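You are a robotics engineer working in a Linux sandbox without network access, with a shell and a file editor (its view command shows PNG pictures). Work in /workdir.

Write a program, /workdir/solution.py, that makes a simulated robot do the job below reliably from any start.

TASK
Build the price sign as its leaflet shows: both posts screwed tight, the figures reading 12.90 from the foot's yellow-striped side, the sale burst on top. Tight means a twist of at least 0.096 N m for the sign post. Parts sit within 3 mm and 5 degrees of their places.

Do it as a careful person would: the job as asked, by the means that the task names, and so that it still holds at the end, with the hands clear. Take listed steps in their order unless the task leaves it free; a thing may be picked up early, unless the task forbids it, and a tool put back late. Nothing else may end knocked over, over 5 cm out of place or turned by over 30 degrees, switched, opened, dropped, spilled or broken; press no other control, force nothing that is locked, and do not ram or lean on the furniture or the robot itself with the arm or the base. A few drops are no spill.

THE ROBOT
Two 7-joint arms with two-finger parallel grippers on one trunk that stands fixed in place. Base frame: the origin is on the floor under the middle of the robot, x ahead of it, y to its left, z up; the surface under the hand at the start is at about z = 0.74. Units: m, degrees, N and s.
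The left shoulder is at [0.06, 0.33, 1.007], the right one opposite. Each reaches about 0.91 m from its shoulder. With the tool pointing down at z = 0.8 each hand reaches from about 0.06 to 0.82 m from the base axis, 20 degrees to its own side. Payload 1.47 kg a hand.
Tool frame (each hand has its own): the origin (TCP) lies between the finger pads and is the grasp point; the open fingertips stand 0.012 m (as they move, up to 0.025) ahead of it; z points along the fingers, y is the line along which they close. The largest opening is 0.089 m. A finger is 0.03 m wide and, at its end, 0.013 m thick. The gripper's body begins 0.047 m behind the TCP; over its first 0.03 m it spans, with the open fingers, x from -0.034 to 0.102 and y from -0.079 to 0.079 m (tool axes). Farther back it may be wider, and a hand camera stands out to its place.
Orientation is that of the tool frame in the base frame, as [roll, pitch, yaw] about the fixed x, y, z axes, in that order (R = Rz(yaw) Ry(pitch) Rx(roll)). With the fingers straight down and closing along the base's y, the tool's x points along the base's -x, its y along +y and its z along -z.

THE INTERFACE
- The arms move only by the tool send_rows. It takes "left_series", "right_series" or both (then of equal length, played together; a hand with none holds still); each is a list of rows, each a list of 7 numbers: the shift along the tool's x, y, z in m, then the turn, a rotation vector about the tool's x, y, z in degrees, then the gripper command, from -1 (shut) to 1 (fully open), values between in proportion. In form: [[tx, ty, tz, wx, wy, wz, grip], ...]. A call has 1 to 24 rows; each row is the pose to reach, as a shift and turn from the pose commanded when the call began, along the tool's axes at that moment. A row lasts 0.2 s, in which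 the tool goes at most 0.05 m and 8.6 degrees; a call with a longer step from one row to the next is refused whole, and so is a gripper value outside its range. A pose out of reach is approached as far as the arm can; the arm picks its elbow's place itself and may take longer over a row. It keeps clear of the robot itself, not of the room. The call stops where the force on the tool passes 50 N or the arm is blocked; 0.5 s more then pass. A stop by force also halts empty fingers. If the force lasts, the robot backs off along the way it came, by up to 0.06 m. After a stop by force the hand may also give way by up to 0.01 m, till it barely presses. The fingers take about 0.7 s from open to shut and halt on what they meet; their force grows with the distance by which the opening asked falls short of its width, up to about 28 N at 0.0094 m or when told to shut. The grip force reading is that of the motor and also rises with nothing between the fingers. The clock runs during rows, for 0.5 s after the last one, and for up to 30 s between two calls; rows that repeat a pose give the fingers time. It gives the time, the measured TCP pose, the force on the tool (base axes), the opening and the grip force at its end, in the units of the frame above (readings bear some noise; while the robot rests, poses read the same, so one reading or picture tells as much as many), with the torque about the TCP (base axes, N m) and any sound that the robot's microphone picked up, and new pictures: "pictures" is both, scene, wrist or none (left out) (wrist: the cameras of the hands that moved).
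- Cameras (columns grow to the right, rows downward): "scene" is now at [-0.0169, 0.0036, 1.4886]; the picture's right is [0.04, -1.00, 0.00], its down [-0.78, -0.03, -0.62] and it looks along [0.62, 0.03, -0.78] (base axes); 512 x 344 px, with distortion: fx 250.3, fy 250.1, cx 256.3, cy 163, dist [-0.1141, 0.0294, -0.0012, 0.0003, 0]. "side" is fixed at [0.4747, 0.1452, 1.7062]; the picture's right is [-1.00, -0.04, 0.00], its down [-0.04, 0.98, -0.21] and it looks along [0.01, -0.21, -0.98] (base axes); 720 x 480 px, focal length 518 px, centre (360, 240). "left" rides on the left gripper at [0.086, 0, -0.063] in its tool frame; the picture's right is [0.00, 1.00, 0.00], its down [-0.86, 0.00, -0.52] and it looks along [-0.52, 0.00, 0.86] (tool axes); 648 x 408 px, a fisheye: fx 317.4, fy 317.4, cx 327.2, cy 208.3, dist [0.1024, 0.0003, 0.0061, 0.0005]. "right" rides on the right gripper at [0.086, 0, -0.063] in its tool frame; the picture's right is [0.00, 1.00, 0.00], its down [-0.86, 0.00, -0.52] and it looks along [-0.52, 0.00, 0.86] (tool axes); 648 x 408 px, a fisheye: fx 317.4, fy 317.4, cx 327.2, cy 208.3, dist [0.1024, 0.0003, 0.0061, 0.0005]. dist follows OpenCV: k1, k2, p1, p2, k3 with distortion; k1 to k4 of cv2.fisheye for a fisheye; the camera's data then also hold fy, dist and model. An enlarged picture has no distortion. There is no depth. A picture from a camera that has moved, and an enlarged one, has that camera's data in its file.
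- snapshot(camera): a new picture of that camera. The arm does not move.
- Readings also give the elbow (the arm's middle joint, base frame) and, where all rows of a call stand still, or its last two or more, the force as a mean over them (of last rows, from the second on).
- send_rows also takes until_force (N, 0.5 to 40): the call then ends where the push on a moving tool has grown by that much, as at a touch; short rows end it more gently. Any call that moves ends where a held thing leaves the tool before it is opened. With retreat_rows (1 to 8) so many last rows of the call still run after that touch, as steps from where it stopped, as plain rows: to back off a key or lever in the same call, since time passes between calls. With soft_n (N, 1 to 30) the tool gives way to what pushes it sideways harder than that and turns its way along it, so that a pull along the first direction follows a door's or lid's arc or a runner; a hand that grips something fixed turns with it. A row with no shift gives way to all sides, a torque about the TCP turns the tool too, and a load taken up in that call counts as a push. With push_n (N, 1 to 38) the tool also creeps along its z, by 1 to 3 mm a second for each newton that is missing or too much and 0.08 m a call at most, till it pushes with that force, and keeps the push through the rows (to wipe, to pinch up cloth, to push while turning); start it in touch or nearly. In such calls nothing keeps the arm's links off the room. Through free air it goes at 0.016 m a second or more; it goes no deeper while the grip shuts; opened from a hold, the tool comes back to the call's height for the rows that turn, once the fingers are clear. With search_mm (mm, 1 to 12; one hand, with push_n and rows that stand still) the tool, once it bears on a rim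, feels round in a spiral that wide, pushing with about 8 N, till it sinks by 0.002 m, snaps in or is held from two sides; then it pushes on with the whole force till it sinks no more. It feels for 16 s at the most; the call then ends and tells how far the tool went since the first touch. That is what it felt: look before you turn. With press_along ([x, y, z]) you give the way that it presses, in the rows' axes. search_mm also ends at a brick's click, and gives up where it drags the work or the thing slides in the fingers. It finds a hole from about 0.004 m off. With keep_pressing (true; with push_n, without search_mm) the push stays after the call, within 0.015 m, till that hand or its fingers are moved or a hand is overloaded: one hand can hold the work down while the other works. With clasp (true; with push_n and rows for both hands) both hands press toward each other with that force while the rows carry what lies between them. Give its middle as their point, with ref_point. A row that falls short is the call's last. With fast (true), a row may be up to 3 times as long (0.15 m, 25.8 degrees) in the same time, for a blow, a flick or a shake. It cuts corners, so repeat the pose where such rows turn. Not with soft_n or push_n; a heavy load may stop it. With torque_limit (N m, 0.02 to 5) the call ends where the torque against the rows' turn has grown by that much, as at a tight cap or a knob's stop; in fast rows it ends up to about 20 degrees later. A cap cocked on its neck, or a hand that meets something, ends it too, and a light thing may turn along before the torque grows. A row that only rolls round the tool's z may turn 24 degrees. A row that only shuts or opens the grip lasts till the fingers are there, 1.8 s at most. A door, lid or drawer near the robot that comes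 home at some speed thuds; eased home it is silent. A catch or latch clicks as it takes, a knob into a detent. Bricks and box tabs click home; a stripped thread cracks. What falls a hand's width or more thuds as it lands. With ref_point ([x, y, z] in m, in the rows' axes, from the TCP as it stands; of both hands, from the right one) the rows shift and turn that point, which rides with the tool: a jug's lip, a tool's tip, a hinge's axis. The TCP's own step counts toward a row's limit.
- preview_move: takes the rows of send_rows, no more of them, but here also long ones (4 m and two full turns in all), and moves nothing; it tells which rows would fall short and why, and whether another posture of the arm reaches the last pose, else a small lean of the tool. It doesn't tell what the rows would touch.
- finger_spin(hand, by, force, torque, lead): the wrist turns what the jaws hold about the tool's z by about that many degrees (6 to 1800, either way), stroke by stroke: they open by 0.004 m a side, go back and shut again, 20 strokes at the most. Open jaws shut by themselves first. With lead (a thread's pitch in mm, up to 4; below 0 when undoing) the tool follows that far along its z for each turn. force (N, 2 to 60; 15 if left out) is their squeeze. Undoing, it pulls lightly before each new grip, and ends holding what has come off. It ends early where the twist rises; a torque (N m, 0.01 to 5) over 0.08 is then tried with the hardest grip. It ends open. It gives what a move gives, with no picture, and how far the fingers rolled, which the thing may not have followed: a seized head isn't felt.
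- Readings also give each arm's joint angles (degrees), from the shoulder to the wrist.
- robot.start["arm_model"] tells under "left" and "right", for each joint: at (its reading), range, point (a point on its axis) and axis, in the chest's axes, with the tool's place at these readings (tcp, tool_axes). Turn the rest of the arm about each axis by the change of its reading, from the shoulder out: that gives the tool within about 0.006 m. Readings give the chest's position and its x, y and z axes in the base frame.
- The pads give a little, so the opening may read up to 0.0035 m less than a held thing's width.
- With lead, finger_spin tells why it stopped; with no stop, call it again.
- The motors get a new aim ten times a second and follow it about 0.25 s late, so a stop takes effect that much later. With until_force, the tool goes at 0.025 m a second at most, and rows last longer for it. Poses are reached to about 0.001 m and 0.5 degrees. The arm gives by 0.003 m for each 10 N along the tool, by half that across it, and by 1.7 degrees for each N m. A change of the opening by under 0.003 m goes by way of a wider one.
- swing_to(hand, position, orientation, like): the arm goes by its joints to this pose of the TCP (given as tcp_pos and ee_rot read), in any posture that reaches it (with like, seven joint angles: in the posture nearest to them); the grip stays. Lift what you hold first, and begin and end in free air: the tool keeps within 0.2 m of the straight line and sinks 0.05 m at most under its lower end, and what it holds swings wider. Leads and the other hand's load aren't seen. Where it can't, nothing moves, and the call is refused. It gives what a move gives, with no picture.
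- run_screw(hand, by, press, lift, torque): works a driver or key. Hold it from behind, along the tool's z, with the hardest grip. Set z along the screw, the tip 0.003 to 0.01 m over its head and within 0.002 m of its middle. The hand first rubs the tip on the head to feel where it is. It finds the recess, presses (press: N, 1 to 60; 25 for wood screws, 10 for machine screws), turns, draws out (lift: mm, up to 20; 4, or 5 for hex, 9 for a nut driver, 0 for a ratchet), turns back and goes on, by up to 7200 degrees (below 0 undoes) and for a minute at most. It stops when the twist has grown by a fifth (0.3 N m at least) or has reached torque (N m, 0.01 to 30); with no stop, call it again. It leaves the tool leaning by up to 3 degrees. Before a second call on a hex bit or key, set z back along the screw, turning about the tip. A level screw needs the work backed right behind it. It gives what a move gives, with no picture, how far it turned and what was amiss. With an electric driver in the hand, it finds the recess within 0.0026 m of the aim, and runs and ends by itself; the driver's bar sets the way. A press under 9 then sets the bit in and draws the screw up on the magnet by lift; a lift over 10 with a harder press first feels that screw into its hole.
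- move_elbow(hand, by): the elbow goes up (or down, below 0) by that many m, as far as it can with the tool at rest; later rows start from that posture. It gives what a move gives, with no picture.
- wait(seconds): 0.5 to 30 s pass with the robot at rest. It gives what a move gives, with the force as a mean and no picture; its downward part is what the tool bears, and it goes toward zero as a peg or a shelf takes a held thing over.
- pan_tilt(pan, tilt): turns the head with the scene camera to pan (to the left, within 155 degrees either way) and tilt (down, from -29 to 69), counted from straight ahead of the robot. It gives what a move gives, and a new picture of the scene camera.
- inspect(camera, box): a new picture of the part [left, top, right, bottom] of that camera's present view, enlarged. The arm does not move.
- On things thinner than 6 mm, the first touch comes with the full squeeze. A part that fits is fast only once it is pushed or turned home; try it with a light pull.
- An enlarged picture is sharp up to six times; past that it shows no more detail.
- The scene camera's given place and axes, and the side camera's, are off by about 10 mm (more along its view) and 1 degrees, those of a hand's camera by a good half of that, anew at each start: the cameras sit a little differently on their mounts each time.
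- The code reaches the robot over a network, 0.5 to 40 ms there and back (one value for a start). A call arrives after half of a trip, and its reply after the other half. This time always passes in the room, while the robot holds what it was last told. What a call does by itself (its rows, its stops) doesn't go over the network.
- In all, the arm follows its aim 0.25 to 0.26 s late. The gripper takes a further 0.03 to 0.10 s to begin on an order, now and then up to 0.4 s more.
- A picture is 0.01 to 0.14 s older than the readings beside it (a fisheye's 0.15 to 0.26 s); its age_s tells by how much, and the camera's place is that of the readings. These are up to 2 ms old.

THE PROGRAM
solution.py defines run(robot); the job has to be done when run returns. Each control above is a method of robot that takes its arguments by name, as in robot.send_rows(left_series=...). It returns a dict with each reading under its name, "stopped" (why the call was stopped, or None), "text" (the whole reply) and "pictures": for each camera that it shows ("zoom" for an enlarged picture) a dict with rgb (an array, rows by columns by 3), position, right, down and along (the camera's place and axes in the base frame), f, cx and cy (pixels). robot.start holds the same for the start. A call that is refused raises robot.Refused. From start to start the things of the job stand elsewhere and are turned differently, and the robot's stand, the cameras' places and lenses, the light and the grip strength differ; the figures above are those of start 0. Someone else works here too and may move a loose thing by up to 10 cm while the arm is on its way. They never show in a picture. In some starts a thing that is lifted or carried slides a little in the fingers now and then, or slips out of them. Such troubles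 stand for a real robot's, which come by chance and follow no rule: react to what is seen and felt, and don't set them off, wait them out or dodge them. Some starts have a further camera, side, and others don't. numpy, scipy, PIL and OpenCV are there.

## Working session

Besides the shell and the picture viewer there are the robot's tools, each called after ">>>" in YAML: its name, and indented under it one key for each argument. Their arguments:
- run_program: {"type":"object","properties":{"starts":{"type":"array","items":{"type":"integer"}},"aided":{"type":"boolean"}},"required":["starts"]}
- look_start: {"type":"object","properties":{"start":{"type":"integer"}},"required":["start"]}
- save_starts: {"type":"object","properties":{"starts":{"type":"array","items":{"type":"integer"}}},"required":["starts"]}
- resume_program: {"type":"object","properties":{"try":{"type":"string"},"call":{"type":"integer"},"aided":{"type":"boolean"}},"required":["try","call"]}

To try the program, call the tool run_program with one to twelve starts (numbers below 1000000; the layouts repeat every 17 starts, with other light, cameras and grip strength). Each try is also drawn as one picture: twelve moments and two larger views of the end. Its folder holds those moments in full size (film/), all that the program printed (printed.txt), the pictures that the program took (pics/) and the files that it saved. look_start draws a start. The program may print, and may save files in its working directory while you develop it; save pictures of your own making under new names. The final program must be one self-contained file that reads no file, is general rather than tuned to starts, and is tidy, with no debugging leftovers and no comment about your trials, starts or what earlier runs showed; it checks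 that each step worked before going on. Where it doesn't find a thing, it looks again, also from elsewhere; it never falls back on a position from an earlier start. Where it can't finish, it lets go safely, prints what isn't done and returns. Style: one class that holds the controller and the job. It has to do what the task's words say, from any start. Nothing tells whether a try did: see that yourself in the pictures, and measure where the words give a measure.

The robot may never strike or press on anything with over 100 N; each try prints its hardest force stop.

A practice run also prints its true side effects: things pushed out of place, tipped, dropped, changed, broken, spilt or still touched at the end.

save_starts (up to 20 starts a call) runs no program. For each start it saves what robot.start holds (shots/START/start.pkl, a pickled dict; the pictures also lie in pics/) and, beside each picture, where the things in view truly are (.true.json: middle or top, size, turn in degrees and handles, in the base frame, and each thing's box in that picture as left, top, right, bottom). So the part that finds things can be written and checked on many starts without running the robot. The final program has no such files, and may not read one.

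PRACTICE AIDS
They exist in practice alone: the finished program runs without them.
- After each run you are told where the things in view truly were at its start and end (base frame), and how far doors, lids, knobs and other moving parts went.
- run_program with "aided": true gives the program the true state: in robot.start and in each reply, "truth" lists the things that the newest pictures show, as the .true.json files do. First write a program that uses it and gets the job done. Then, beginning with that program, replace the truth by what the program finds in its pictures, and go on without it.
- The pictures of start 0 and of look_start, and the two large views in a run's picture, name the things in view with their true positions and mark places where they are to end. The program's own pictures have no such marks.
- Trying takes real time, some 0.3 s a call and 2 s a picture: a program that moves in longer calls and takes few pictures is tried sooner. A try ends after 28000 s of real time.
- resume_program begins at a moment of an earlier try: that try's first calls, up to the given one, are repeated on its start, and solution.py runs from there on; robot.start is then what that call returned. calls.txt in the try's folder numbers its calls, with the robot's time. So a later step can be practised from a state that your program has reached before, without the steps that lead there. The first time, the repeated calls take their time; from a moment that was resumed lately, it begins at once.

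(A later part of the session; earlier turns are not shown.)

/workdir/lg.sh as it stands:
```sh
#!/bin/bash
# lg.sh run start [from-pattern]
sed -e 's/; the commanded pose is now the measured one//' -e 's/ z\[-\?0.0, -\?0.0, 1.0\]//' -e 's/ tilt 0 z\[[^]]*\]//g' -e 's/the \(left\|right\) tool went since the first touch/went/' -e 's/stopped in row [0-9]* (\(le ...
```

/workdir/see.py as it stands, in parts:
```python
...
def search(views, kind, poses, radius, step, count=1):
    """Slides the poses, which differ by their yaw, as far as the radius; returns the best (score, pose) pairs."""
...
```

>>> run_program:
  starts: [1100,1101,1102,1103,1104,1105,1106,1107,1108,1109,1110,1111]
  aided: true

```text
start 1100: the program ran to its end; ended at 1228 s after 706 calls; force stops 0; side effects: none; picture: runs/036_start1100/film.png
truly, at the start (base frame, m): sign foot middle [0.628, 0.076, 0.754], turned 165.0 degrees; figure rail middle [0.76, -0.141, 0.759], turned -73.0 degrees; figure one tile middle [0.518, -0.042, 0.776], turned -45.0 degrees; figure two tile middle [0.661, -0.184, 0.776], turned -45.0 degrees; figure nine tile middle [0.471, 0.005, 0.776], turned -45.0 degrees; figure zero tile middle [0.566, -0.09, 0.776], turned -45.0 degrees; sale burst middle [0.82, -0.064, 0.812], turned -45.0 degrees; sign post middle [0.507, 0.175, 0.789], turned -45.0 degrees; sign post middle [0.564, 0.231, 0.789], turned -45.0 degrees; figure seven tile middle [0.613, -0.137, 0.776], turned -45.0 degrees; figure five tile middle [0.424, 0.052, 0.776], turned -45.0 degrees
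truly, at the end (base frame, m): sign foot middle [0.627, 0.076, 0.754], turned 165.0 degrees; figure rail middle [0.628, 0.076, 0.847], turned 165.0 degrees; figure one tile middle [0.703, 0.056, 0.87], turned 165.0 degrees; figure two tile middle [0.66, 0.067, 0.87], turned 165.0 degrees; figure nine tile middle [0.595, 0.085, 0.87], turned 164.0 degrees; figure zero tile middle [0.552, 0.096, 0.87], turned 165.0 degrees; sale burst middle [0.628, 0.077, 0.907], turned -15.0 degrees; sign post middle [0.569, 0.092, 0.799], turned 113.0 degrees; sign post middle [0.685, 0.06, 0.799], turned 128.0 degrees
truly, parts that move: pink tray left inner wall turns from 90 (shut) to 0 (open) degrees: 0 at the start, 0 to 0 on the way, 0 at the end; pink tray left wall top turns from 90 (shut) to 0 (open) degrees: 0 at the start, 0 to 0 on the way, 0 at the end; pink tray left front ear turns from 90 (shut) to 0 (open) degrees: 0 at the start, 0 to 0 on the way, 0 at the end; pink tray left outer wall turns from 90 (shut) to 0 (open) degrees: 0 at the start, 0 to 0 on the way, 0 at the end; pink tray left back ear turns from 90 (shut) to 0 (open) degrees: 0 at the start, 0 to 0 on the way, 0 at the end; pink tray front wall turns from 90 (shut) to 0 (open) degrees: 0 at the start, 0 to 0 on the way, 0 at the end
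The sign is built.

start 1101: the program ran to its end; ended at 1246 s after 749 calls; force stops 0; side effects: none; picture: runs/036_start1101/film.png
truly, at the start (base frame, m): sign foot middle [0.575, 0.06, 0.754], turned -50.0 degrees; figure rail middle [0.586, -0.132, 0.759], turned 144.0 degrees; figure one tile middle [0.412, -0.078, 0.776], turned -45.0 degrees; figure two tile middle [0.554, -0.22, 0.776], turned -45.0 degrees; figure nine tile middle [0.365, -0.03, 0.776], turned -45.0 degrees; figure zero tile middle [0.46, -0.125, 0.776], turned -45.0 degrees; sale burst middle [0.714, -0.099, 0.812], turned -45.0 degrees; sign post middle [0.401, 0.139, 0.789], turned -45.0 degrees; sign post middle [0.457, 0.196, 0.789], turned -45.0 degrees; figure seven tile middle [0.507, -0.172, 0.776], turned -45.0 degrees; figure five tile middle [0.318, 0.017, 0.776], turned -45.0 degrees; price sign leaflet middle [0.709, 0.204, 0.873], turned -36.0 degrees
truly, at the end (base frame, m): sign foot middle [0.574, 0.059, 0.754], turned -49.0 degrees; figure rail middle [0.574, 0.06, 0.847], turned -49.0 degrees; figure one tile middle [0.522, 0.118, 0.87], turned -49.0 degrees; figure two tile middle [0.551, 0.085, 0.87], turned -49.0 degrees; figure nine tile middle [0.595, 0.034, 0.87], turned -49.0 degrees; figure zero tile middle [0.624, 0.0, 0.87], turned -49.0 degrees; sale burst middle [0.572, 0.059, 0.907], turned -49.0 degrees; sign post middle [0.613, 0.014, 0.799], turned -102.0 degrees; sign post middle [0.535, 0.105, 0.799], turned 36.0 degrees; figure seven tile middle [0.507, -0.172, 0.776], turned -45.0 degrees
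truly, parts that move: pink tray left inner wall turns from 90 (shut) to 0 (open) degrees: 0 at the start, 0 to 0 on the way, 0 at the end; pink tray left wall top turns from 90 (shut) to 0 (open) degrees: 0 at the start, 0 to 0 on the way, 0 at the end; pink tray left front ear turns from 90 (shut) to 0 (open) degrees: 0 at the start, 0 to 0 on the way, 0 at the end; pink tray left outer wall turns from 90 (shut) to 0 (open) degrees: 0 at the start, 0 to 0 on the way, 0 at the end; pink tray left back ear turns from 90 (shut) to 0 (open) degrees: 0 at the start, 0 to 0 on the way, 0 at the end
The sign is built.

start 1102: the program ran to its end; ended at 1202 s after 701 calls; force stops 0; side effects: none; picture: runs/036_start1102/film.png
truly, at the start (base frame, m): sign foot middle [0.662, 0.082, 0.754], turned -18.0 degrees; figure rail middle [0.644, -0.07, 0.759], turned 138.0 degrees; figure one tile middle [0.518, -0.042, 0.776], turned -45.0 degrees; figure two tile middle [0.661, -0.184, 0.776], turned -45.0 degrees; figure nine tile middle [0.471, 0.005, 0.776], turned -45.0 degrees; figure zero tile middle [0.566, -0.09, 0.776], turned -45.0 degrees; sale burst middle [0.82, -0.064, 0.812], turned -45.0 degrees; sign post middle [0.507, 0.175, 0.789], turned -45.0 degrees; sign post middle [0.564, 0.231, 0.789], turned -45.0 degrees; figure five tile middle [0.424, 0.052, 0.776], turned -45.0 degrees; figure seven tile middle [0.613, -0.137, 0.776], turned -45.0 degrees; price sign leaflet middle [0.843, 0.206, 0.873], turned -44.0 degrees
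truly, at the end (base frame, m): sign foot middle [0.625, 0.08, 0.754], turned -11.0 degrees; figure rail middle [0.624, 0.08, 0.847], turned 170.0 degrees; figure one tile middle [0.548, 0.094, 0.87], turned -10.0 degrees; figure two tile middle [0.591, 0.086, 0.87], turned -11.0 degrees; figure nine tile middle [0.658, 0.074, 0.87], turned -10.0 degrees; figure zero tile middle [0.701, 0.065, 0.87], turned -11.0 degrees; sale burst middle [0.624, 0.08, 0.907], turned -11.0 degrees; sign post middle [0.684, 0.069, 0.799], turned -63.0 degrees; sign post middle [0.566, 0.091, 0.799], turned 143.0 degrees
truly, parts that move: pink tray left inner wall turns from 90 (shut) to 0 (open) degrees: 0 at the start, 0 to 0 on the way, 0 at the end; pink tray left wall top turns from 90 (shut) to 0 (open) degrees: 0 at the start, 0 to 0 on the way, 0 at the end; pink tray left front ear turns from 90 (shut) to 0 (open) degrees: 0 at the start, 0 to 0 on the way, 0 at the end; pink tray left outer wall turns from 90 (shut) to 0 (open) degrees: 0 at the start, 0 to 0 on the way, 0 at the end; pink tray left back ear turns from 90 (shut) to 0 (open) degrees: 0 at the start, 0 to 0 on the way, 0 at the end
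The sign is built.

start 1103: the program ran to its end; ended at 1256 s after 755 calls; force stops 0; side effects: none; picture: runs/036_start1103/film.png
truly, at the start (base frame, m): sign foot middle [0.616, 0.147, 0.754], turned 77.0 degrees; figure rail middle [0.697, -0.101, 0.759], turned 123.0 degrees; figure one tile middle [0.483, -0.007, 0.776], turned -45.0 degrees; figure two tile middle [0.625, -0.149, 0.776], turned -45.0 degrees; figure nine tile middle [0.436, 0.04, 0.776], turned -45.0 degrees; figure zero tile middle [0.53, -0.054, 0.776], turned -45.0 degrees; sale burst middle [0.784, -0.029, 0.812], turned -45.0 degrees; sign post middle [0.472, 0.21, 0.789], turned -45.0 degrees; sign post middle [0.528, 0.267, 0.789], turned -45.0 degrees; figure seven tile middle [0.578, -0.102, 0.776], turned -45.0 degrees; figure five tile middle [0.388, 0.088, 0.776], turned -45.0 degrees; price sign leaflet middle [0.814, 0.276, 0.873], turned -45.0 degrees
truly, at the end (base frame, m): sign foot middle [0.616, 0.147, 0.754], turned 77.0 degrees; figure rail middle [0.617, 0.147, 0.847], turned 77.0 degrees; figure one tile middle [0.601, 0.071, 0.87], turned 77.0 degrees; figure two tile middle [0.611, 0.114, 0.87], turned 77.0 degrees; figure nine tile middle [0.626, 0.18, 0.87], turned 77.0 degrees; figure zero tile middle [0.636, 0.223, 0.87], turned 77.0 degrees; sale burst middle [0.615, 0.148, 0.907], turned 77.0 degrees; sign post middle [0.63, 0.206, 0.799], turned 75.0 degrees; sign post middle [0.602, 0.089, 0.799], turned 173.0 degrees; figure five tile middle [0.388, 0.088, 0.776], turned -45.0 degrees
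truly, parts that move: pink tray left inner wall turns from 90 (shut) to 0 (open) degrees: 0 at the start, 0 to 0 on the way, 0 at the end; pink tray left wall top turns from 90 (shut) to 0 (open) degrees: 0 at the start, 0 to 0 on the way, 0 at the end; pink tray left outer wall turns from 90 (shut) to 0 (open) degrees: 0 at the start, 0 to 0 on the way, 0 at the end; pink tray left front ear turns from 90 (shut) to 0 (open) degrees: 0 at the start, 0 to 0 on the way, 0 at the end; pink tray left back ear turns from 90 (shut) to 0 (open) degrees: 0 at the start, 0 to 0 on the way, 0 at the end; pink tray front wall turns from 90 (shut) to 0 (open) degrees: 0 at the start, 0 to 0 on the way, 0 at the end
The sign is built.

start 1104: the program ran to its end; ended at 1341 s after 767 calls; force stops 0; side effects: none; picture: runs/036_start1104/film.png
truly, at the start (base frame, m): sign foot middle [0.712, 0.024, 0.754], turned -35.0 degrees; figure rail middle [0.632, -0.061, 0.759], turned -53.0 degrees; figure one tile middle [0.518, -0.113, 0.776], turned -45.0 degrees; figure two tile middle [0.66, -0.255, 0.776], turned -45.0 degrees; figure nine tile middle [0.471, -0.066, 0.776], turned -45.0 degrees; figure zero tile middle [0.566, -0.16, 0.776], turned -45.0 degrees; sale burst middle [0.82, -0.135, 0.812], turned -45.0 degrees; sign post middle [0.507, 0.104, 0.789], turned -45.0 degrees; sign post middle [0.564, 0.161, 0.789], turned -45.0 degrees; figure five tile middle [0.424, -0.018, 0.776], turned -45.0 degrees; figure seven tile middle [0.613, -0.208, 0.776], turned -45.0 degrees
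truly, at the end (base frame, m): sign foot middle [0.613, -0.006, 0.754], turned -2.0 degrees; figure rail middle [0.613, -0.006, 0.847], turned 178.0 degrees; figure one tile middle [0.535, -0.004, 0.87], turned -1.0 degrees; figure two tile middle [0.578, -0.005, 0.87], turned -2.0 degrees; figure nine tile middle [0.646, -0.007, 0.87], turned -1.0 degrees; figure zero tile middle [0.69, -0.009, 0.87], turned -2.0 degrees; sale burst middle [0.613, -0.007, 0.907], turned 178.0 degrees; sign post middle [0.673, -0.008, 0.799], turned 158.0 degrees; sign post middle [0.553, -0.004, 0.799], turned -55.0 degrees
truly, parts that move: pink tray left inner wall turns from 90 (shut) to 0 (open) degrees: 0 at the start, 0 to 0 on the way, 0 at the end; pink tray left wall top turns from 90 (shut) to 0 (open) degrees: 0 at the start, 0 to 0 on the way, 0 at the end; pink tray left front ear turns from 90 (shut) to 0 (open) degrees: 0 at the start, 0 to 0 on the way, 0 at the end; pink tray left outer wall turns from 90 (shut) to 0 (open) degrees: 0 at the start, 0 to 0 on the way, 0 at the end; pink tray left back ear turns from 90 (shut) to 0 (open) degrees: 0 at the start, 0 to 0 on the way, 0 at the end
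The sign is built.

start 1105: the program ran to its end; ended at 987 s after 564 calls; force stops 0; side effects: none; picture: runs/036_start1105/film.png
truly, at the start (base frame, m): sign foot middle [0.521, 0.07, 0.754], turned 167.0 degrees; figure rail middle [0.541, -0.136, 0.759], turned -46.0 degrees; figure one tile middle [0.412, -0.078, 0.776], turned -45.0 degrees; figure two tile middle [0.554, -0.22, 0.776], turned -45.0 degrees; figure nine tile middle [0.365, -0.03, 0.776], turned -45.0 degrees; figure zero tile middle [0.46, -0.125, 0.776], turned -45.0 degrees; sale burst middle [0.714, -0.099, 0.812], turned -45.0 degrees; sign post middle [0.401, 0.139, 0.789], turned -45.0 degrees; sign post middle [0.457, 0.196, 0.789], turned -45.0 degrees; figure seven tile middle [0.507, -0.172, 0.776], turned -45.0 degrees; figure five tile middle [0.318, 0.017, 0.776], turned -45.0 degrees
truly, at the end (base frame, m): sign foot middle [0.521, 0.07, 0.754], turned 167.0 degrees; figure rail middle [0.521, 0.07, 0.847], turned -13.0 degrees; figure one tile middle [0.597, 0.053, 0.87], turned 167.0 degrees; figure two tile middle [0.555, 0.062, 0.87], turned 167.0 degrees; figure nine tile middle [0.488, 0.077, 0.87], turned 167.0 degrees; figure zero tile middle [0.445, 0.087, 0.87], turned 167.0 degrees; sale burst middle [0.522, 0.071, 0.907], turned 167.0 degrees; sign post middle [0.462, 0.083, 0.799], turned 115.0 degrees; sign post middle [0.579, 0.057, 0.799], turned 113.0 degrees; figure seven tile middle [0.507, -0.173, 0.776], turned -45.0 degrees
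truly, parts that move: pink tray left inner wall turns from 90 (shut) to 0 (open) degrees: 0 at the start, 0 to 0 on the way, 0 at the end; pink tray left wall top turns from 90 (shut) to 0 (open) degrees: 0 at the start, 0 to 0 on the way, 0 at the end; pink tray left outer wall turns from 90 (shut) to 0 (open) degrees: 0 at the start, 0 to 0 on the way, 0 at the end; pink tray left front ear turns from 90 (shut) to 0 (open) degrees: 0 at the start, 0 to 0 on the way, 0 at the end; pink tray left back ear turns from 90 (shut) to 0 (open) degrees: 0 at the start, 0 to 0 on the way, 0 at the end
The sign is built.

start 1106: the program ran to its end; ended at 2113 s after 1155 calls; force stops 0; side effects: none; picture: runs/036_start1106/film.png
truly, at the start (base frame, m): sign foot middle [0.718, 0.163, 0.754], turned -55.0 degrees; figure rail middle [0.605, 0.07, 0.759], turned 151.0 degrees; figure one tile middle [0.554, -0.007, 0.776], turned -45.0 degrees; figure two tile middle [0.696, -0.149, 0.776], turned -45.0 degrees; figure nine tile middle [0.506, 0.04, 0.776], turned -45.0 degrees; figure zero tile middle [0.601, -0.054, 0.776], turned -45.0 degrees; sale burst middle [0.855, -0.029, 0.812], turned -45.0 degrees; sign post middle [0.542, 0.21, 0.789], turned -45.0 degrees; sign post middle [0.599, 0.267, 0.789], turned -45.0 degrees; figure five tile middle [0.459, 0.088, 0.776], turned -45.0 degrees; figure seven tile middle [0.648, -0.102, 0.776], turned -45.0 degrees
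truly, at the end (base frame, m): sign foot middle [0.652, 0.111, 0.754], turned -8.0 degrees; figure rail middle [0.653, 0.112, 0.847], turned 172.0 degrees; figure one tile middle [0.576, 0.123, 0.87], turned -8.0 degrees; figure two tile middle [0.619, 0.116, 0.87], turned -8.0 degrees; figure nine tile middle [0.686, 0.106, 0.87], turned -8.0 degrees; figure zero tile middle [0.736, 0.098, 0.871], turned -4.0 degrees; sale burst middle [0.855, -0.029, 0.812], turned -45.0 degrees; sign post middle [0.711, 0.103, 0.799], turned -151.0 degrees; sign post middle [0.593, 0.12, 0.799], turned -59.0 degrees
truly, parts that move: pink tray left inner wall turns from 90 (shut) to 0 (open) degrees: 0 at the start, 0 to 0 on the way, 0 at the end; pink tray left wall top turns from 90 (shut) to 0 (open) degrees: 0 at the start, 0 to 0 on the way, 0 at the end; pink tray left front ear turns from 90 (shut) to 0 (open) degrees: 0 at the start, 0 to 0 on the way, 0 at the end; pink tray left outer wall turns from 90 (shut) to 0 (open) degrees: 0 at the start, 0 to 0 on the way, 0 at the end; pink tray left back ear turns from 90 (shut) to 0 (open) degrees: 0 at the start, 0 to 0 on the way, 0 at the end
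Not done, because harness limit. Still to be fitted: tile 0, burst.

start 1107: the program ran to its end; ended at 1290 s after 787 calls; force stops 0; side effects: none; picture: runs/036_start1107/film.png
truly, at the start (base frame, m): sign foot middle [0.615, 0.15, 0.754], turned -38.0 degrees; figure rail middle [0.471, 0.038, 0.759], turned -49.0 degrees; figure one tile middle [0.412, -0.007, 0.776], turned -45.0 degrees; figure two tile middle [0.554, -0.149, 0.776], turned -45.0 degrees; figure nine tile middle [0.365, 0.04, 0.776], turned -45.0 degrees; figure zero tile middle [0.46, -0.054, 0.776], turned -45.0 degrees; sale burst middle [0.714, -0.029, 0.812], turned -45.0 degrees; sign post middle [0.401, 0.21, 0.789], turned -45.0 degrees; sign post middle [0.458, 0.267, 0.789], turned -45.0 degrees; figure seven tile middle [0.507, -0.102, 0.776], turned -45.0 degrees; figure five tile middle [0.318, 0.088, 0.776], turned -45.0 degrees; price sign leaflet middle [0.765, 0.26, 0.873], turned -43.0 degrees
truly, at the end (base frame, m): sign foot middle [0.614, 0.15, 0.754], turned -38.0 degrees; figure rail middle [0.615, 0.15, 0.847], turned -38.0 degrees; figure one tile middle [0.553, 0.197, 0.87], turned -38.0 degrees; figure two tile middle [0.588, 0.17, 0.87], turned -38.0 degrees; figure nine tile middle [0.641, 0.128, 0.87], turned -38.0 degrees; figure zero tile middle [0.676, 0.101, 0.87], turned -38.0 degrees; sale burst middle [0.615, 0.149, 0.907], turned -37.0 degrees; sign post middle [0.662, 0.113, 0.799], turned 116.0 degrees; sign post middle [0.567, 0.187, 0.799], turned 120.0 degrees; figure five tile middle [0.318, 0.088, 0.776], turned -45.0 degrees
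truly, parts that move: pink tray left inner wall turns from 90 (shut) to 0 (open) degrees: 0 at the start, 0 to 0 on the way, 0 at the end; pink tray left wall top turns from 90 (shut) to 0 (open) degrees: 0 at the start, 0 to 0 on the way, 0 at the end; pink tray left front ear turns from 90 (shut) to 0 (open) degrees: 0 at the start, 0 to 0 on the way, 0 at the end; pink tray left outer wall turns from 90 (shut) to 0 (open) degrees: 0 at the start, 0 to 0 on the way, 0 at the end; pink tray left back ear turns from 90 (shut) to 0 (open) degrees: 0 at the start, 0 to 0 on the way, 0 at the end
The sign is built.

start 1108: the program ran to its end; ended at 1059 s after 652 calls; force stops 0; side effects: none; picture: runs/036_start1108/film.png
truly, at the start (base frame, m): sign foot middle [0.606, 0.095, 0.754], turned -64.0 degrees; figure rail middle [0.635, -0.127, 0.759], turned 125.0 degrees; figure one tile middle [0.448, -0.042, 0.776], turned -45.0 degrees; figure two tile middle [0.59, -0.184, 0.776], turned -45.0 degrees; figure nine tile middle [0.4, 0.005, 0.776], turned -45.0 degrees; figure zero tile middle [0.495, -0.09, 0.776], turned -45.0 degrees; sale burst middle [0.749, -0.064, 0.812], turned -45.0 degrees; sign post middle [0.436, 0.175, 0.789], turned -45.0 degrees; sign post middle [0.493, 0.231, 0.789], turned -45.0 degrees; figure five tile middle [0.353, 0.052, 0.776], turned -45.0 degrees; figure seven tile middle [0.542, -0.137, 0.776], turned -45.0 degrees; price sign leaflet middle [0.761, 0.265, 0.873], turned -45.0 degrees
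truly, at the end (base frame, m): sign foot middle [0.606, 0.095, 0.754], turned -64.0 degrees; figure rail middle [0.605, 0.095, 0.847], turned -64.0 degrees; figure one tile middle [0.571, 0.165, 0.87], turned -64.0 degrees; figure two tile middle [0.59, 0.126, 0.87], turned -64.0 degrees; figure nine tile middle [0.62, 0.065, 0.87], turned -65.0 degrees; figure zero tile middle [0.639, 0.025, 0.87], turned -64.0 degrees; sale burst middle [0.604, 0.095, 0.907], turned -64.0 degrees; sign post middle [0.632, 0.041, 0.799], turned -116.0 degrees; sign post middle [0.579, 0.149, 0.799], turned -117.0 degrees; figure five tile middle [0.353, 0.052, 0.776], turned -45.0 degrees
truly, parts that move: pink tray left inner wall turns from 90 (shut) to 0 (open) degrees: 0 at the start, 0 to 0 on the way, 0 at the end; pink tray left wall top turns from 90 (shut) to 0 (open) degrees: 0 at the start, 0 to 0 on the way, 0 at the end; pink tray left front ear turns from 90 (shut) to 0 (open) degrees: 0 at the start, 0 to 0 on the way, 0 at the end; pink tray left outer wall turns from 90 (shut) to 0 (open) degrees: 0 at the start, 0 to 0 on the way, 0 at the end; pink tray left back ear turns from 90 (shut) to 0 (open) degrees: 0 at the start, 0 to 0 on the way, 0 at the end
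The sign is built.

start 1109: the program ran to its end; ended at 1346 s after 802 calls; force stops 0; side effects: none; picture: runs/036_start1109/film.png
truly, at the start (base frame, m): sign foot middle [0.709, 0.167, 0.754], turned -37.0 degrees; figure rail middle [0.699, -0.025, 0.759], turned -67.0 degrees; figure one tile middle [0.554, -0.007, 0.776], turned -45.0 degrees; figure two tile middle [0.696, -0.149, 0.776], turned -45.0 degrees; figure nine tile middle [0.506, 0.04, 0.776], turned -45.0 degrees; figure zero tile middle [0.601, -0.054, 0.776], turned -45.0 degrees; sale burst middle [0.855, -0.029, 0.812], turned -45.0 degrees; sign post middle [0.542, 0.21, 0.789], turned -45.0 degrees; sign post middle [0.599, 0.267, 0.789], turned -45.0 degrees; figure five tile middle [0.459, 0.088, 0.776], turned -45.0 degrees; figure seven tile middle [0.648, -0.102, 0.776], turned -45.0 degrees
truly, at the end (base frame, m): sign foot middle [0.659, 0.103, 0.754], turned 9.0 degrees; figure rail middle [0.659, 0.103, 0.847], turned 9.0 degrees; figure one tile middle [0.582, 0.091, 0.87], turned 9.0 degrees; figure two tile middle [0.625, 0.098, 0.87], turned 9.0 degrees; figure nine tile middle [0.692, 0.108, 0.87], turned 9.0 degrees; figure zero tile middle [0.736, 0.114, 0.87], turned 9.0 degrees; sale burst middle [0.659, 0.102, 0.907], turned 9.0 degrees; sign post middle [0.718, 0.112, 0.799], turned -44.0 degrees; sign post middle [0.6, 0.094, 0.799], turned -44.0 degrees
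truly, parts that move: pink tray left inner wall turns from 90 (shut) to 0 (open) degrees: 0 at the start, 0 to 0 on the way, 0 at the end; pink tray left wall top turns from 90 (shut) to 0 (open) degrees: 0 at the start, 0 to 0 on the way, 0 at the end; pink tray left front ear turns from 90 (shut) to 0 (open) degrees: 0 at the start, 0 to 0 on the way, 0 at the end; pink tray left outer wall turns from 90 (shut) to 0 (open) degrees: 0 at the start, 0 to 0 on the way, 0 at the end; pink tray left back ear turns from 90 (shut) to 0 (open) degrees: 0 at the start, 0 to 0 on the way, 0 at the end
The sign is built.

start 1110: the program ran to its end; ended at 1280 s after 800 calls; force stops 0; side effects: none; picture: runs/036_start1110/film.png
truly, at the start (base frame, m): sign foot middle [0.633, 0.057, 0.754], turned 105.0 degrees; figure rail middle [0.537, -0.015, 0.759], turned 136.0 degrees; figure one tile middle [0.483, -0.078, 0.776], turned -45.0 degrees; figure two tile middle [0.625, -0.22, 0.776], turned -45.0 degrees; figure nine tile middle [0.436, -0.03, 0.776], turned -45.0 degrees; figure zero tile middle [0.53, -0.125, 0.776], turned -45.0 degrees; sale burst middle [0.784, -0.099, 0.812], turned -45.0 degrees; sign post middle [0.472, 0.139, 0.789], turned -45.0 degrees; sign post middle [0.528, 0.196, 0.789], turned -45.0 degrees; figure five tile middle [0.388, 0.017, 0.776], turned -45.0 degrees; figure seven tile middle [0.578, -0.172, 0.776], turned -45.0 degrees
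truly, at the end (base frame, m): sign foot middle [0.632, 0.057, 0.754], turned 105.0 degrees; figure rail middle [0.632, 0.057, 0.847], turned -74.0 degrees; figure one tile middle [0.653, -0.017, 0.87], turned 106.0 degrees; figure two tile middle [0.643, 0.025, 0.87], turned 106.0 degrees; figure nine tile middle [0.625, 0.09, 0.87], turned 106.0 degrees; figure zero tile middle [0.613, 0.133, 0.87], turned 106.0 degrees; sale burst middle [0.632, 0.057, 0.907], turned -74.0 degrees; sign post middle [0.617, 0.115, 0.799], turned -138.0 degrees; sign post middle [0.648, -0.001, 0.799], turned -101.0 degrees
truly, parts that move: pink tray left inner wall turns from 90 (shut) to 0 (open) degrees: 0 at the start, 0 to 0 on the way, 0 at the end; pink tray left wall top turns from 90 (shut) to 0 (open) degrees: 0 at the start, 0 to 0 on the way, 0 at the end; pink tray left front ear turns from 90 (shut) to 0 (open) degrees: 0 at the start, 0 to 0 on the way, 0 at the end; pink tray left outer wall turns from 90 (shut) to 0 (open) degrees: 0 at the start, 0 to 0 on the way, 0 at the end; pink tray left back ear turns from 90 (shut) to 0 (open) degrees: 0 at the start, 0 to 0 on the way, 0 at the end
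The sign is built.

start 1111: the program ran to its end; ended at 907 s after 533 calls; force stops 0; side effects: sg rail on the floor; picture: runs/036_start1111/film.png
truly, at the start (base frame, m): sign foot middle [0.641, 0.114, 0.754], turned 104.0 degrees; figure rail middle [0.393, 0.205, 0.759], turned 51.0 degrees; figure one tile middle [0.518, 0.028, 0.776], turned -45.0 degrees; figure two tile middle [0.661, -0.114, 0.776], turned -45.0 degrees; figure nine tile middle [0.471, 0.076, 0.776], turned -45.0 degrees; figure zero tile middle [0.566, -0.019, 0.776], turned -45.0 degrees; sale burst middle [0.82, 0.007, 0.812], turned -45.0 degrees; sign post middle [0.507, 0.245, 0.789], turned -45.0 degrees; sign post middle [0.564, 0.302, 0.789], turned -45.0 degrees; figure five tile middle [0.424, 0.123, 0.776], turned -45.0 degrees; figure seven tile middle [0.613, -0.066, 0.776], turned -45.0 degrees
truly, at the end (base frame, m): sign foot middle [0.64, 0.114, 0.754], turned 105.0 degrees; figure rail middle [0.243, 0.308, 0.019], turned 106.0 degrees; figure one tile middle [0.518, 0.028, 0.776], turned -45.0 degrees; figure two tile middle [0.661, -0.114, 0.776], turned -45.0 degrees; figure nine tile middle [0.471, 0.076, 0.776], turned -45.0 degrees; figure zero tile middle [0.566, -0.019, 0.776], turned -45.0 degrees; sale burst middle [0.82, 0.007, 0.812], turned -45.0 degrees; sign post middle [0.625, 0.172, 0.799], turned 54.0 degrees; sign post middle [0.655, 0.056, 0.799], turned -64.0 degrees; figure five tile middle [0.424, 0.123, 0.776], turned -45.0 degrees
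truly, parts that move: pink tray left inner wall turns from 90 (shut) to 0 (open) degrees: 0 at the start, 0 to 0 on the way, 0 at the end; pink tray left wall top turns from 90 (shut) to 0 (open) degrees: 0 at the start, 0 to 0 on the way, 0 at the end; pink tray left front ear turns from 90 (shut) to 0 (open) degrees: 0 at the start, 0 to 0 on the way, 0 at the end; pink tray left outer wall turns from 90 (shut) to 0 (open) degrees: 0 at the start, 0 to 0 on the way, 0 at the end; pink tray left back ear turns from 90 (shut) to 0 (open) degrees: 0 at the start, 0 to 0 on the way, 0 at the end; pink tray front wall turns from 90 (shut) to 0 (open) degrees: 0 at the start, 0 to 0 on the way, 0 at the end
Not done, because the rail cannot be found. Still to be fitted: rail, tile 1, tile 2, tile 9, tile 0, burst.
```

```bash
cd /workdir; cat > t21.py <<'EOF'
import glob,re,sys,numpy as np
R=[];bad=[]
for f in sorted(glob.glob(f'runs/{int(sys.argv[1]):03d}_*/log.txt')):
    L=open(f).read().split('\n')
    for i,l in enumerate(L):
        m=re.search(r'gauge (\d+) (\w+) SIDE (\d) (True|False) share (\S+).*?(?:err \[(.*?)\] (\S+) tilt (\d+).*)?mine (\S+)',l)
        if m:
            e=re.search(r'err \[(.*?)\] \S+ tilt (\d+)',l); low=next((x for x in L[i:] if ' lower ' in x or 'MISHAP' in x),'')
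            r=(f[14:-8],m[1],m[2],m[3],m[4][0],float(m[5]),e and np.array(e[1].split(),float).round(1).tolist(),e and round(float(m[9])-float(e[2]),1),'IN' if 'True' in low else 'out' if 'lower' in low else 'M')
            R.append(r)
            if r[4]=='F' or r[8]!='IN' or not e or np.abs(r[6]).max()>2: print(*r)
print(len(R),sum(r[8]=='IN' for r in R),np.percentile([np.abs(r[6]) for r in R if r[6] and r[4]=='T'],[50,90],axis=0).round(1).tolist())
EOF
python t21.py 36; grep -h MISHAP runs/036*/log.txt | sed 's/.*MISHAP//' | sort | uniq -c; grep -h REFUSED runs/036*/log.txt | sed 's/.*REFUSED//' | cut -c1-90 | sort | uniq -c;  ./lg.sh 36 1111 150 | awk '/PLACED post/{n++} n>=2' | sed -e 's/^[0-9]* c[0-9]* \[[0-9]*\] //' -e 's/\(\.[0-9]\)[0-9]*/\1/g' | head -22
```

```text
1100 30 tile1 2 F 0.08 [6.8, 0.2, 9.1] -19.9 IN
1101 21 tile1 2 F 0.06 [5.9, -0.2, 19.8] -8.7 out
1101 25 tile1 2 F 0.14 [5.7, -0.1, -2.0] -8.7 IN
1101 43 tile9 2 F 0.02 [-3.0, -0.3, 4.5] -5.8 out
1101 47 tile9 2 F 0.01 [-3.2, -0.2, -8.7] -7.9 IN
1101 62 tile0 2 F 0.02 [1.8, -0.6, 6.4] -4.6 out
1101 66 tile0 2 F 0.25 [2.2, -0.4, 1.3] -4.5 IN
1102 48 tile0 2 F 0.03 [-2.7, -0.3, -11.3] -4.8 IN
1103 40 tile9 2 T 0.42 [-2.6, -0.7, 4.3] 0.2 IN
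1103 46 tile0 2 F 0.13 [-3.1, 0.0, -3.0] -7.8 IN
1103 60 burst 0 F 0.0 [-1.3, 0.4, 29.5] 0.1 IN
1104 49 burst 0 F 0.0 [-6.8, -0.6, 22.9] -4.7 out
1104 51 burst 0 F 0.0 [-6.9, 0.6, 0.1] -5.8 IN
1106 46 tile0 2 F 0.09 [3.9, -0.4, 2.0] -8.7 out
1106 50 tile0 2 F 0.03 [4.3, -1.2, -1.8] -8.7 IN
1107 35 tile9 2 F 0.01 [-2.8, -0.6, 7.8] -2.4 out
1107 39 tile9 2 F 0.01 [-2.2, -0.2, -4.1] -2.7 IN
1107 54 tile0 2 F 0.01 [-4.6, -0.1, -8.3] -6.9 IN
1107 65 tile0 2 F 0.31 [0.8, -0.5, 3.1] -0.8 IN
1107 71 burst 2 T 0.25 [-1.6, 0.3, 3.7] 3.6 out
1107 75 burst 2 T 0.38 [-1.7, -0.4, 2.1] -1.7 IN
1108 21 tile1 2 F 0.1 [2.3, 0.1, 7.4] -3.8 out
1108 25 tile1 2 F 0.21 [2.4, -0.2, 1.2] -3.7 IN
1108 41 tile2 2 F 0.23 [2.5, 0.2, 2.3] -8.9 out
1108 51 tile9 2 T 0.63 [1.1, 0.1, 2.3] 2.4 IN
1109 40 tile9 2 F 0.04 [-2.4, -0.1, -1.8] -3.8 IN
1110 38 tile9 2 F 0.22 [2.0, -0.9, 2.0] -6.6 out
1110 51 tile0 2 T 0.29 [5.8, -2.1, -6.6] -0.2 IN
52 42 [[0.4, 0.3, 1.3], [1.6, 0.7, 2.6]]
      9  the fingers missed the tile
      1  the left hand did not get there
      3  the post slipped out of the fingers
      1  the rail is not where it was
      2  the rail slipped out of the fingers
      5  the right hand did not get there
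     11  the tile is not in its place
      1  the tile slipped out of the fingers
      5  swing_to it found no way there; nothing moved
PLACED post
route (0, 1, 0, 68)
route (0, 1, 0, 41)
exam 14 rail l True 2 share 0.9 [392.6 205. 740. ] yaw 51.4 | err [-0.2 0.4 0.5] 0.4
TAKE rail left cost 0.0 final firm lean 0
route (0, 1, 0, 27)
conf 15 rail None share 0.9 moved 0.4 0.0 | err [0.2 0.2 0.5] 0.4
MISHAP the rail slipped out of the fingers
route (0, 1, 0, 21)
likely rail [(0.8, [406, 196, 751]), (0.5, [383, 184, 776])]
route (0, 1, 0, 21)
route (0, 1, 0, 43)
route (0, 1, 0, 57)
exam 16 rail l True 3 share 0.9 [388.6 210.2 750.8] yaw 49.0 z[0.0, 1.0, 0.0] | err [ 0.3 0.4 -0.2] 0.0 tilt 90 z[0.7, 0.7]
route (0, 1, 0.0, 35)
route (0.0, 1, 0, 25)
exam 17 foot l True 2 share 0.9 [640.6 113.9 740. ] yaw 104.5 | err [-0.3 -0.6 0.5] -0.5
route (0, 1, 0, 21)
route (0, 1, 0, 32)
exam 18 rail l True 2 share 0.9 [388.6 210.1 750.8] yaw 49.0 z[-0.0, 1.0, -0.0] | err [ 0.3 0.3 -0.2] -0.0 tilt 90 z[0.7, 0.7]
SLIDE rail ('lead', None) ('right', array([10.4, 38.6, -0. ]), 'lean 35') from [403.3 197.3 750.8]
route (0, 1, 0, 21)
```

```bash
cd /workdir && ls && wc -l geo.py see.py ctl.py eye.py job.py v31.py solution.py && cat rp.py && cat t21.py
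```

```text
__pycache__
aid.py
build.py
core.py
ctl.py
dev.py
devjob.py
devstub.py
devx.py
drops.py
dv.py
e1.py
e2.py
e3.py
e4.py
e5.py
e6.py
ed.py
eye.py
feas.py
feas2.py
geo.py
jg.sh
job.py
juggle.py
lg.sh
mont.py
my
old
old2
old3
pics
pm.py
res.py
rp.py
runs
see.py
shots
show.py
slid.py
solution.py
start0
surv.py
t1.py
t10.py
t11.py
t12.py
t13.py
t14.py
t15.py
t16.py
t17.py
t18.py
t19.py
t2.py
t20.py
t21.py
t3.py
t4.py
t5.py
t6.py
t7.py
t8.py
t9.py
teq.py
v31.py
vis.py
   377 geo.py
   232 see.py
   219 ctl.py
   391 eye.py
   500 job.py
  1640 v31.py
     4 solution.py
  3363 total
"""replay of saved vision inputs"""
import sys; sys.path.insert(0,'/workdir')
from devjob import *
import geo,glob
from show import montage
from dv import drawe
KINDS={v.name:v for v in vars(geo).values() if isinstance(v,Record) and hasattr(v,'solids')}
def path(run,start,n): return glob.glob(f'/workdir/runs/{run:03d}_start{start}/snap/{n:03d}_*')[0]
def load(f,cls=None):
    d=pickle.load(open(f,'rb')); j=object.__new__(cls or Job); j.__dict__.update(d['state'])
    for t in j.things+[d['thing']]: t.kind=KINDS[t.kind.name]
    vs=[]
    for v in d['views']:
        rgb=cv2.imdecode(v.jpg,1); vs.append(Record(rgb=rgb,tints=tints(rgb),free=cv2.imdecode(v.free,0),camera=v.camera,f=v.f,centre=v.centre))
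    j.shunned=getattr(j,'shunned',{h:[] for h in HANDS})
    j.past_slides=getattr(j,'past_slides',[])
    j.fresh=d['state'].get('fresh')
    return j,d['thing'],vs
def pic(v,t,others=(),reach=3):
    im=v.rgb.copy(); im[v.free==0]=im[v.free==0]*0.6+(0,0,70)
    return drawe(v,t,others,reach,im,1.3)
if __name__=='__main__':
    out,cols,w=sys.argv[1],int(sys.argv[2]),int(sys.argv[3]); ims=[]
    for a in sys.argv[4:]:
        r,s,ns=a.split(':')
        for n in ns.split(','):
            f=path(int(r),int(s),int(n)); j,t,vs=load(f)
            if 'gauge' in f: t=Record(kind=t.kind,pose=j.tool()@inverse(j.load.grasp))
            ims+=[(f'{s}:{n}',pic(v,t,j.others(t))) for v in vs]
    montage(ims,cols,w,'/workdir/my/'+out)
import glob,re,sys,numpy as np
R=[];bad=[]
for f in sorted(glob.glob(f'runs/{int(sys.argv[1]):03d}_*/log.txt')):
    L=open(f).read().split('\n')
    for i,l in enumerate(L):
        m=re.search(r'gauge (\d+) (\w+) SIDE (\d) (True|False) share (\S+).*?(?:err \[(.*?)\] (\S+) tilt (\d+).*)?mine (\S+)',l)
        if m:
            e=re.search(r'err \[(.*?)\] \S+ tilt (\d+)',l); low=next((x for x in L[i:] if ' lower ' in x or 'MISHAP' in x),'')
            r=(f[14:-8],m[1],m[2],m[3],m[4][0],float(m[5]),e and np.array(e[1].split(),float).round(1).tolist(),e and round(float(m[9])-float(e[2]),1),'IN' if 'True' in low else 'out' if 'lower' in low else 'M')
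            R.append(r)
            if r[4]=='F' or r[8]!='IN' or not e or np.abs(r[6]).max()>2: print(*r)
print(len(R),sum(r[8]=='IN' for r in R),np.percentile([np.abs(r[6]) for r in R if r[6] and r[4]=='T'],[50,90],axis=0).round(1).tolist())
```

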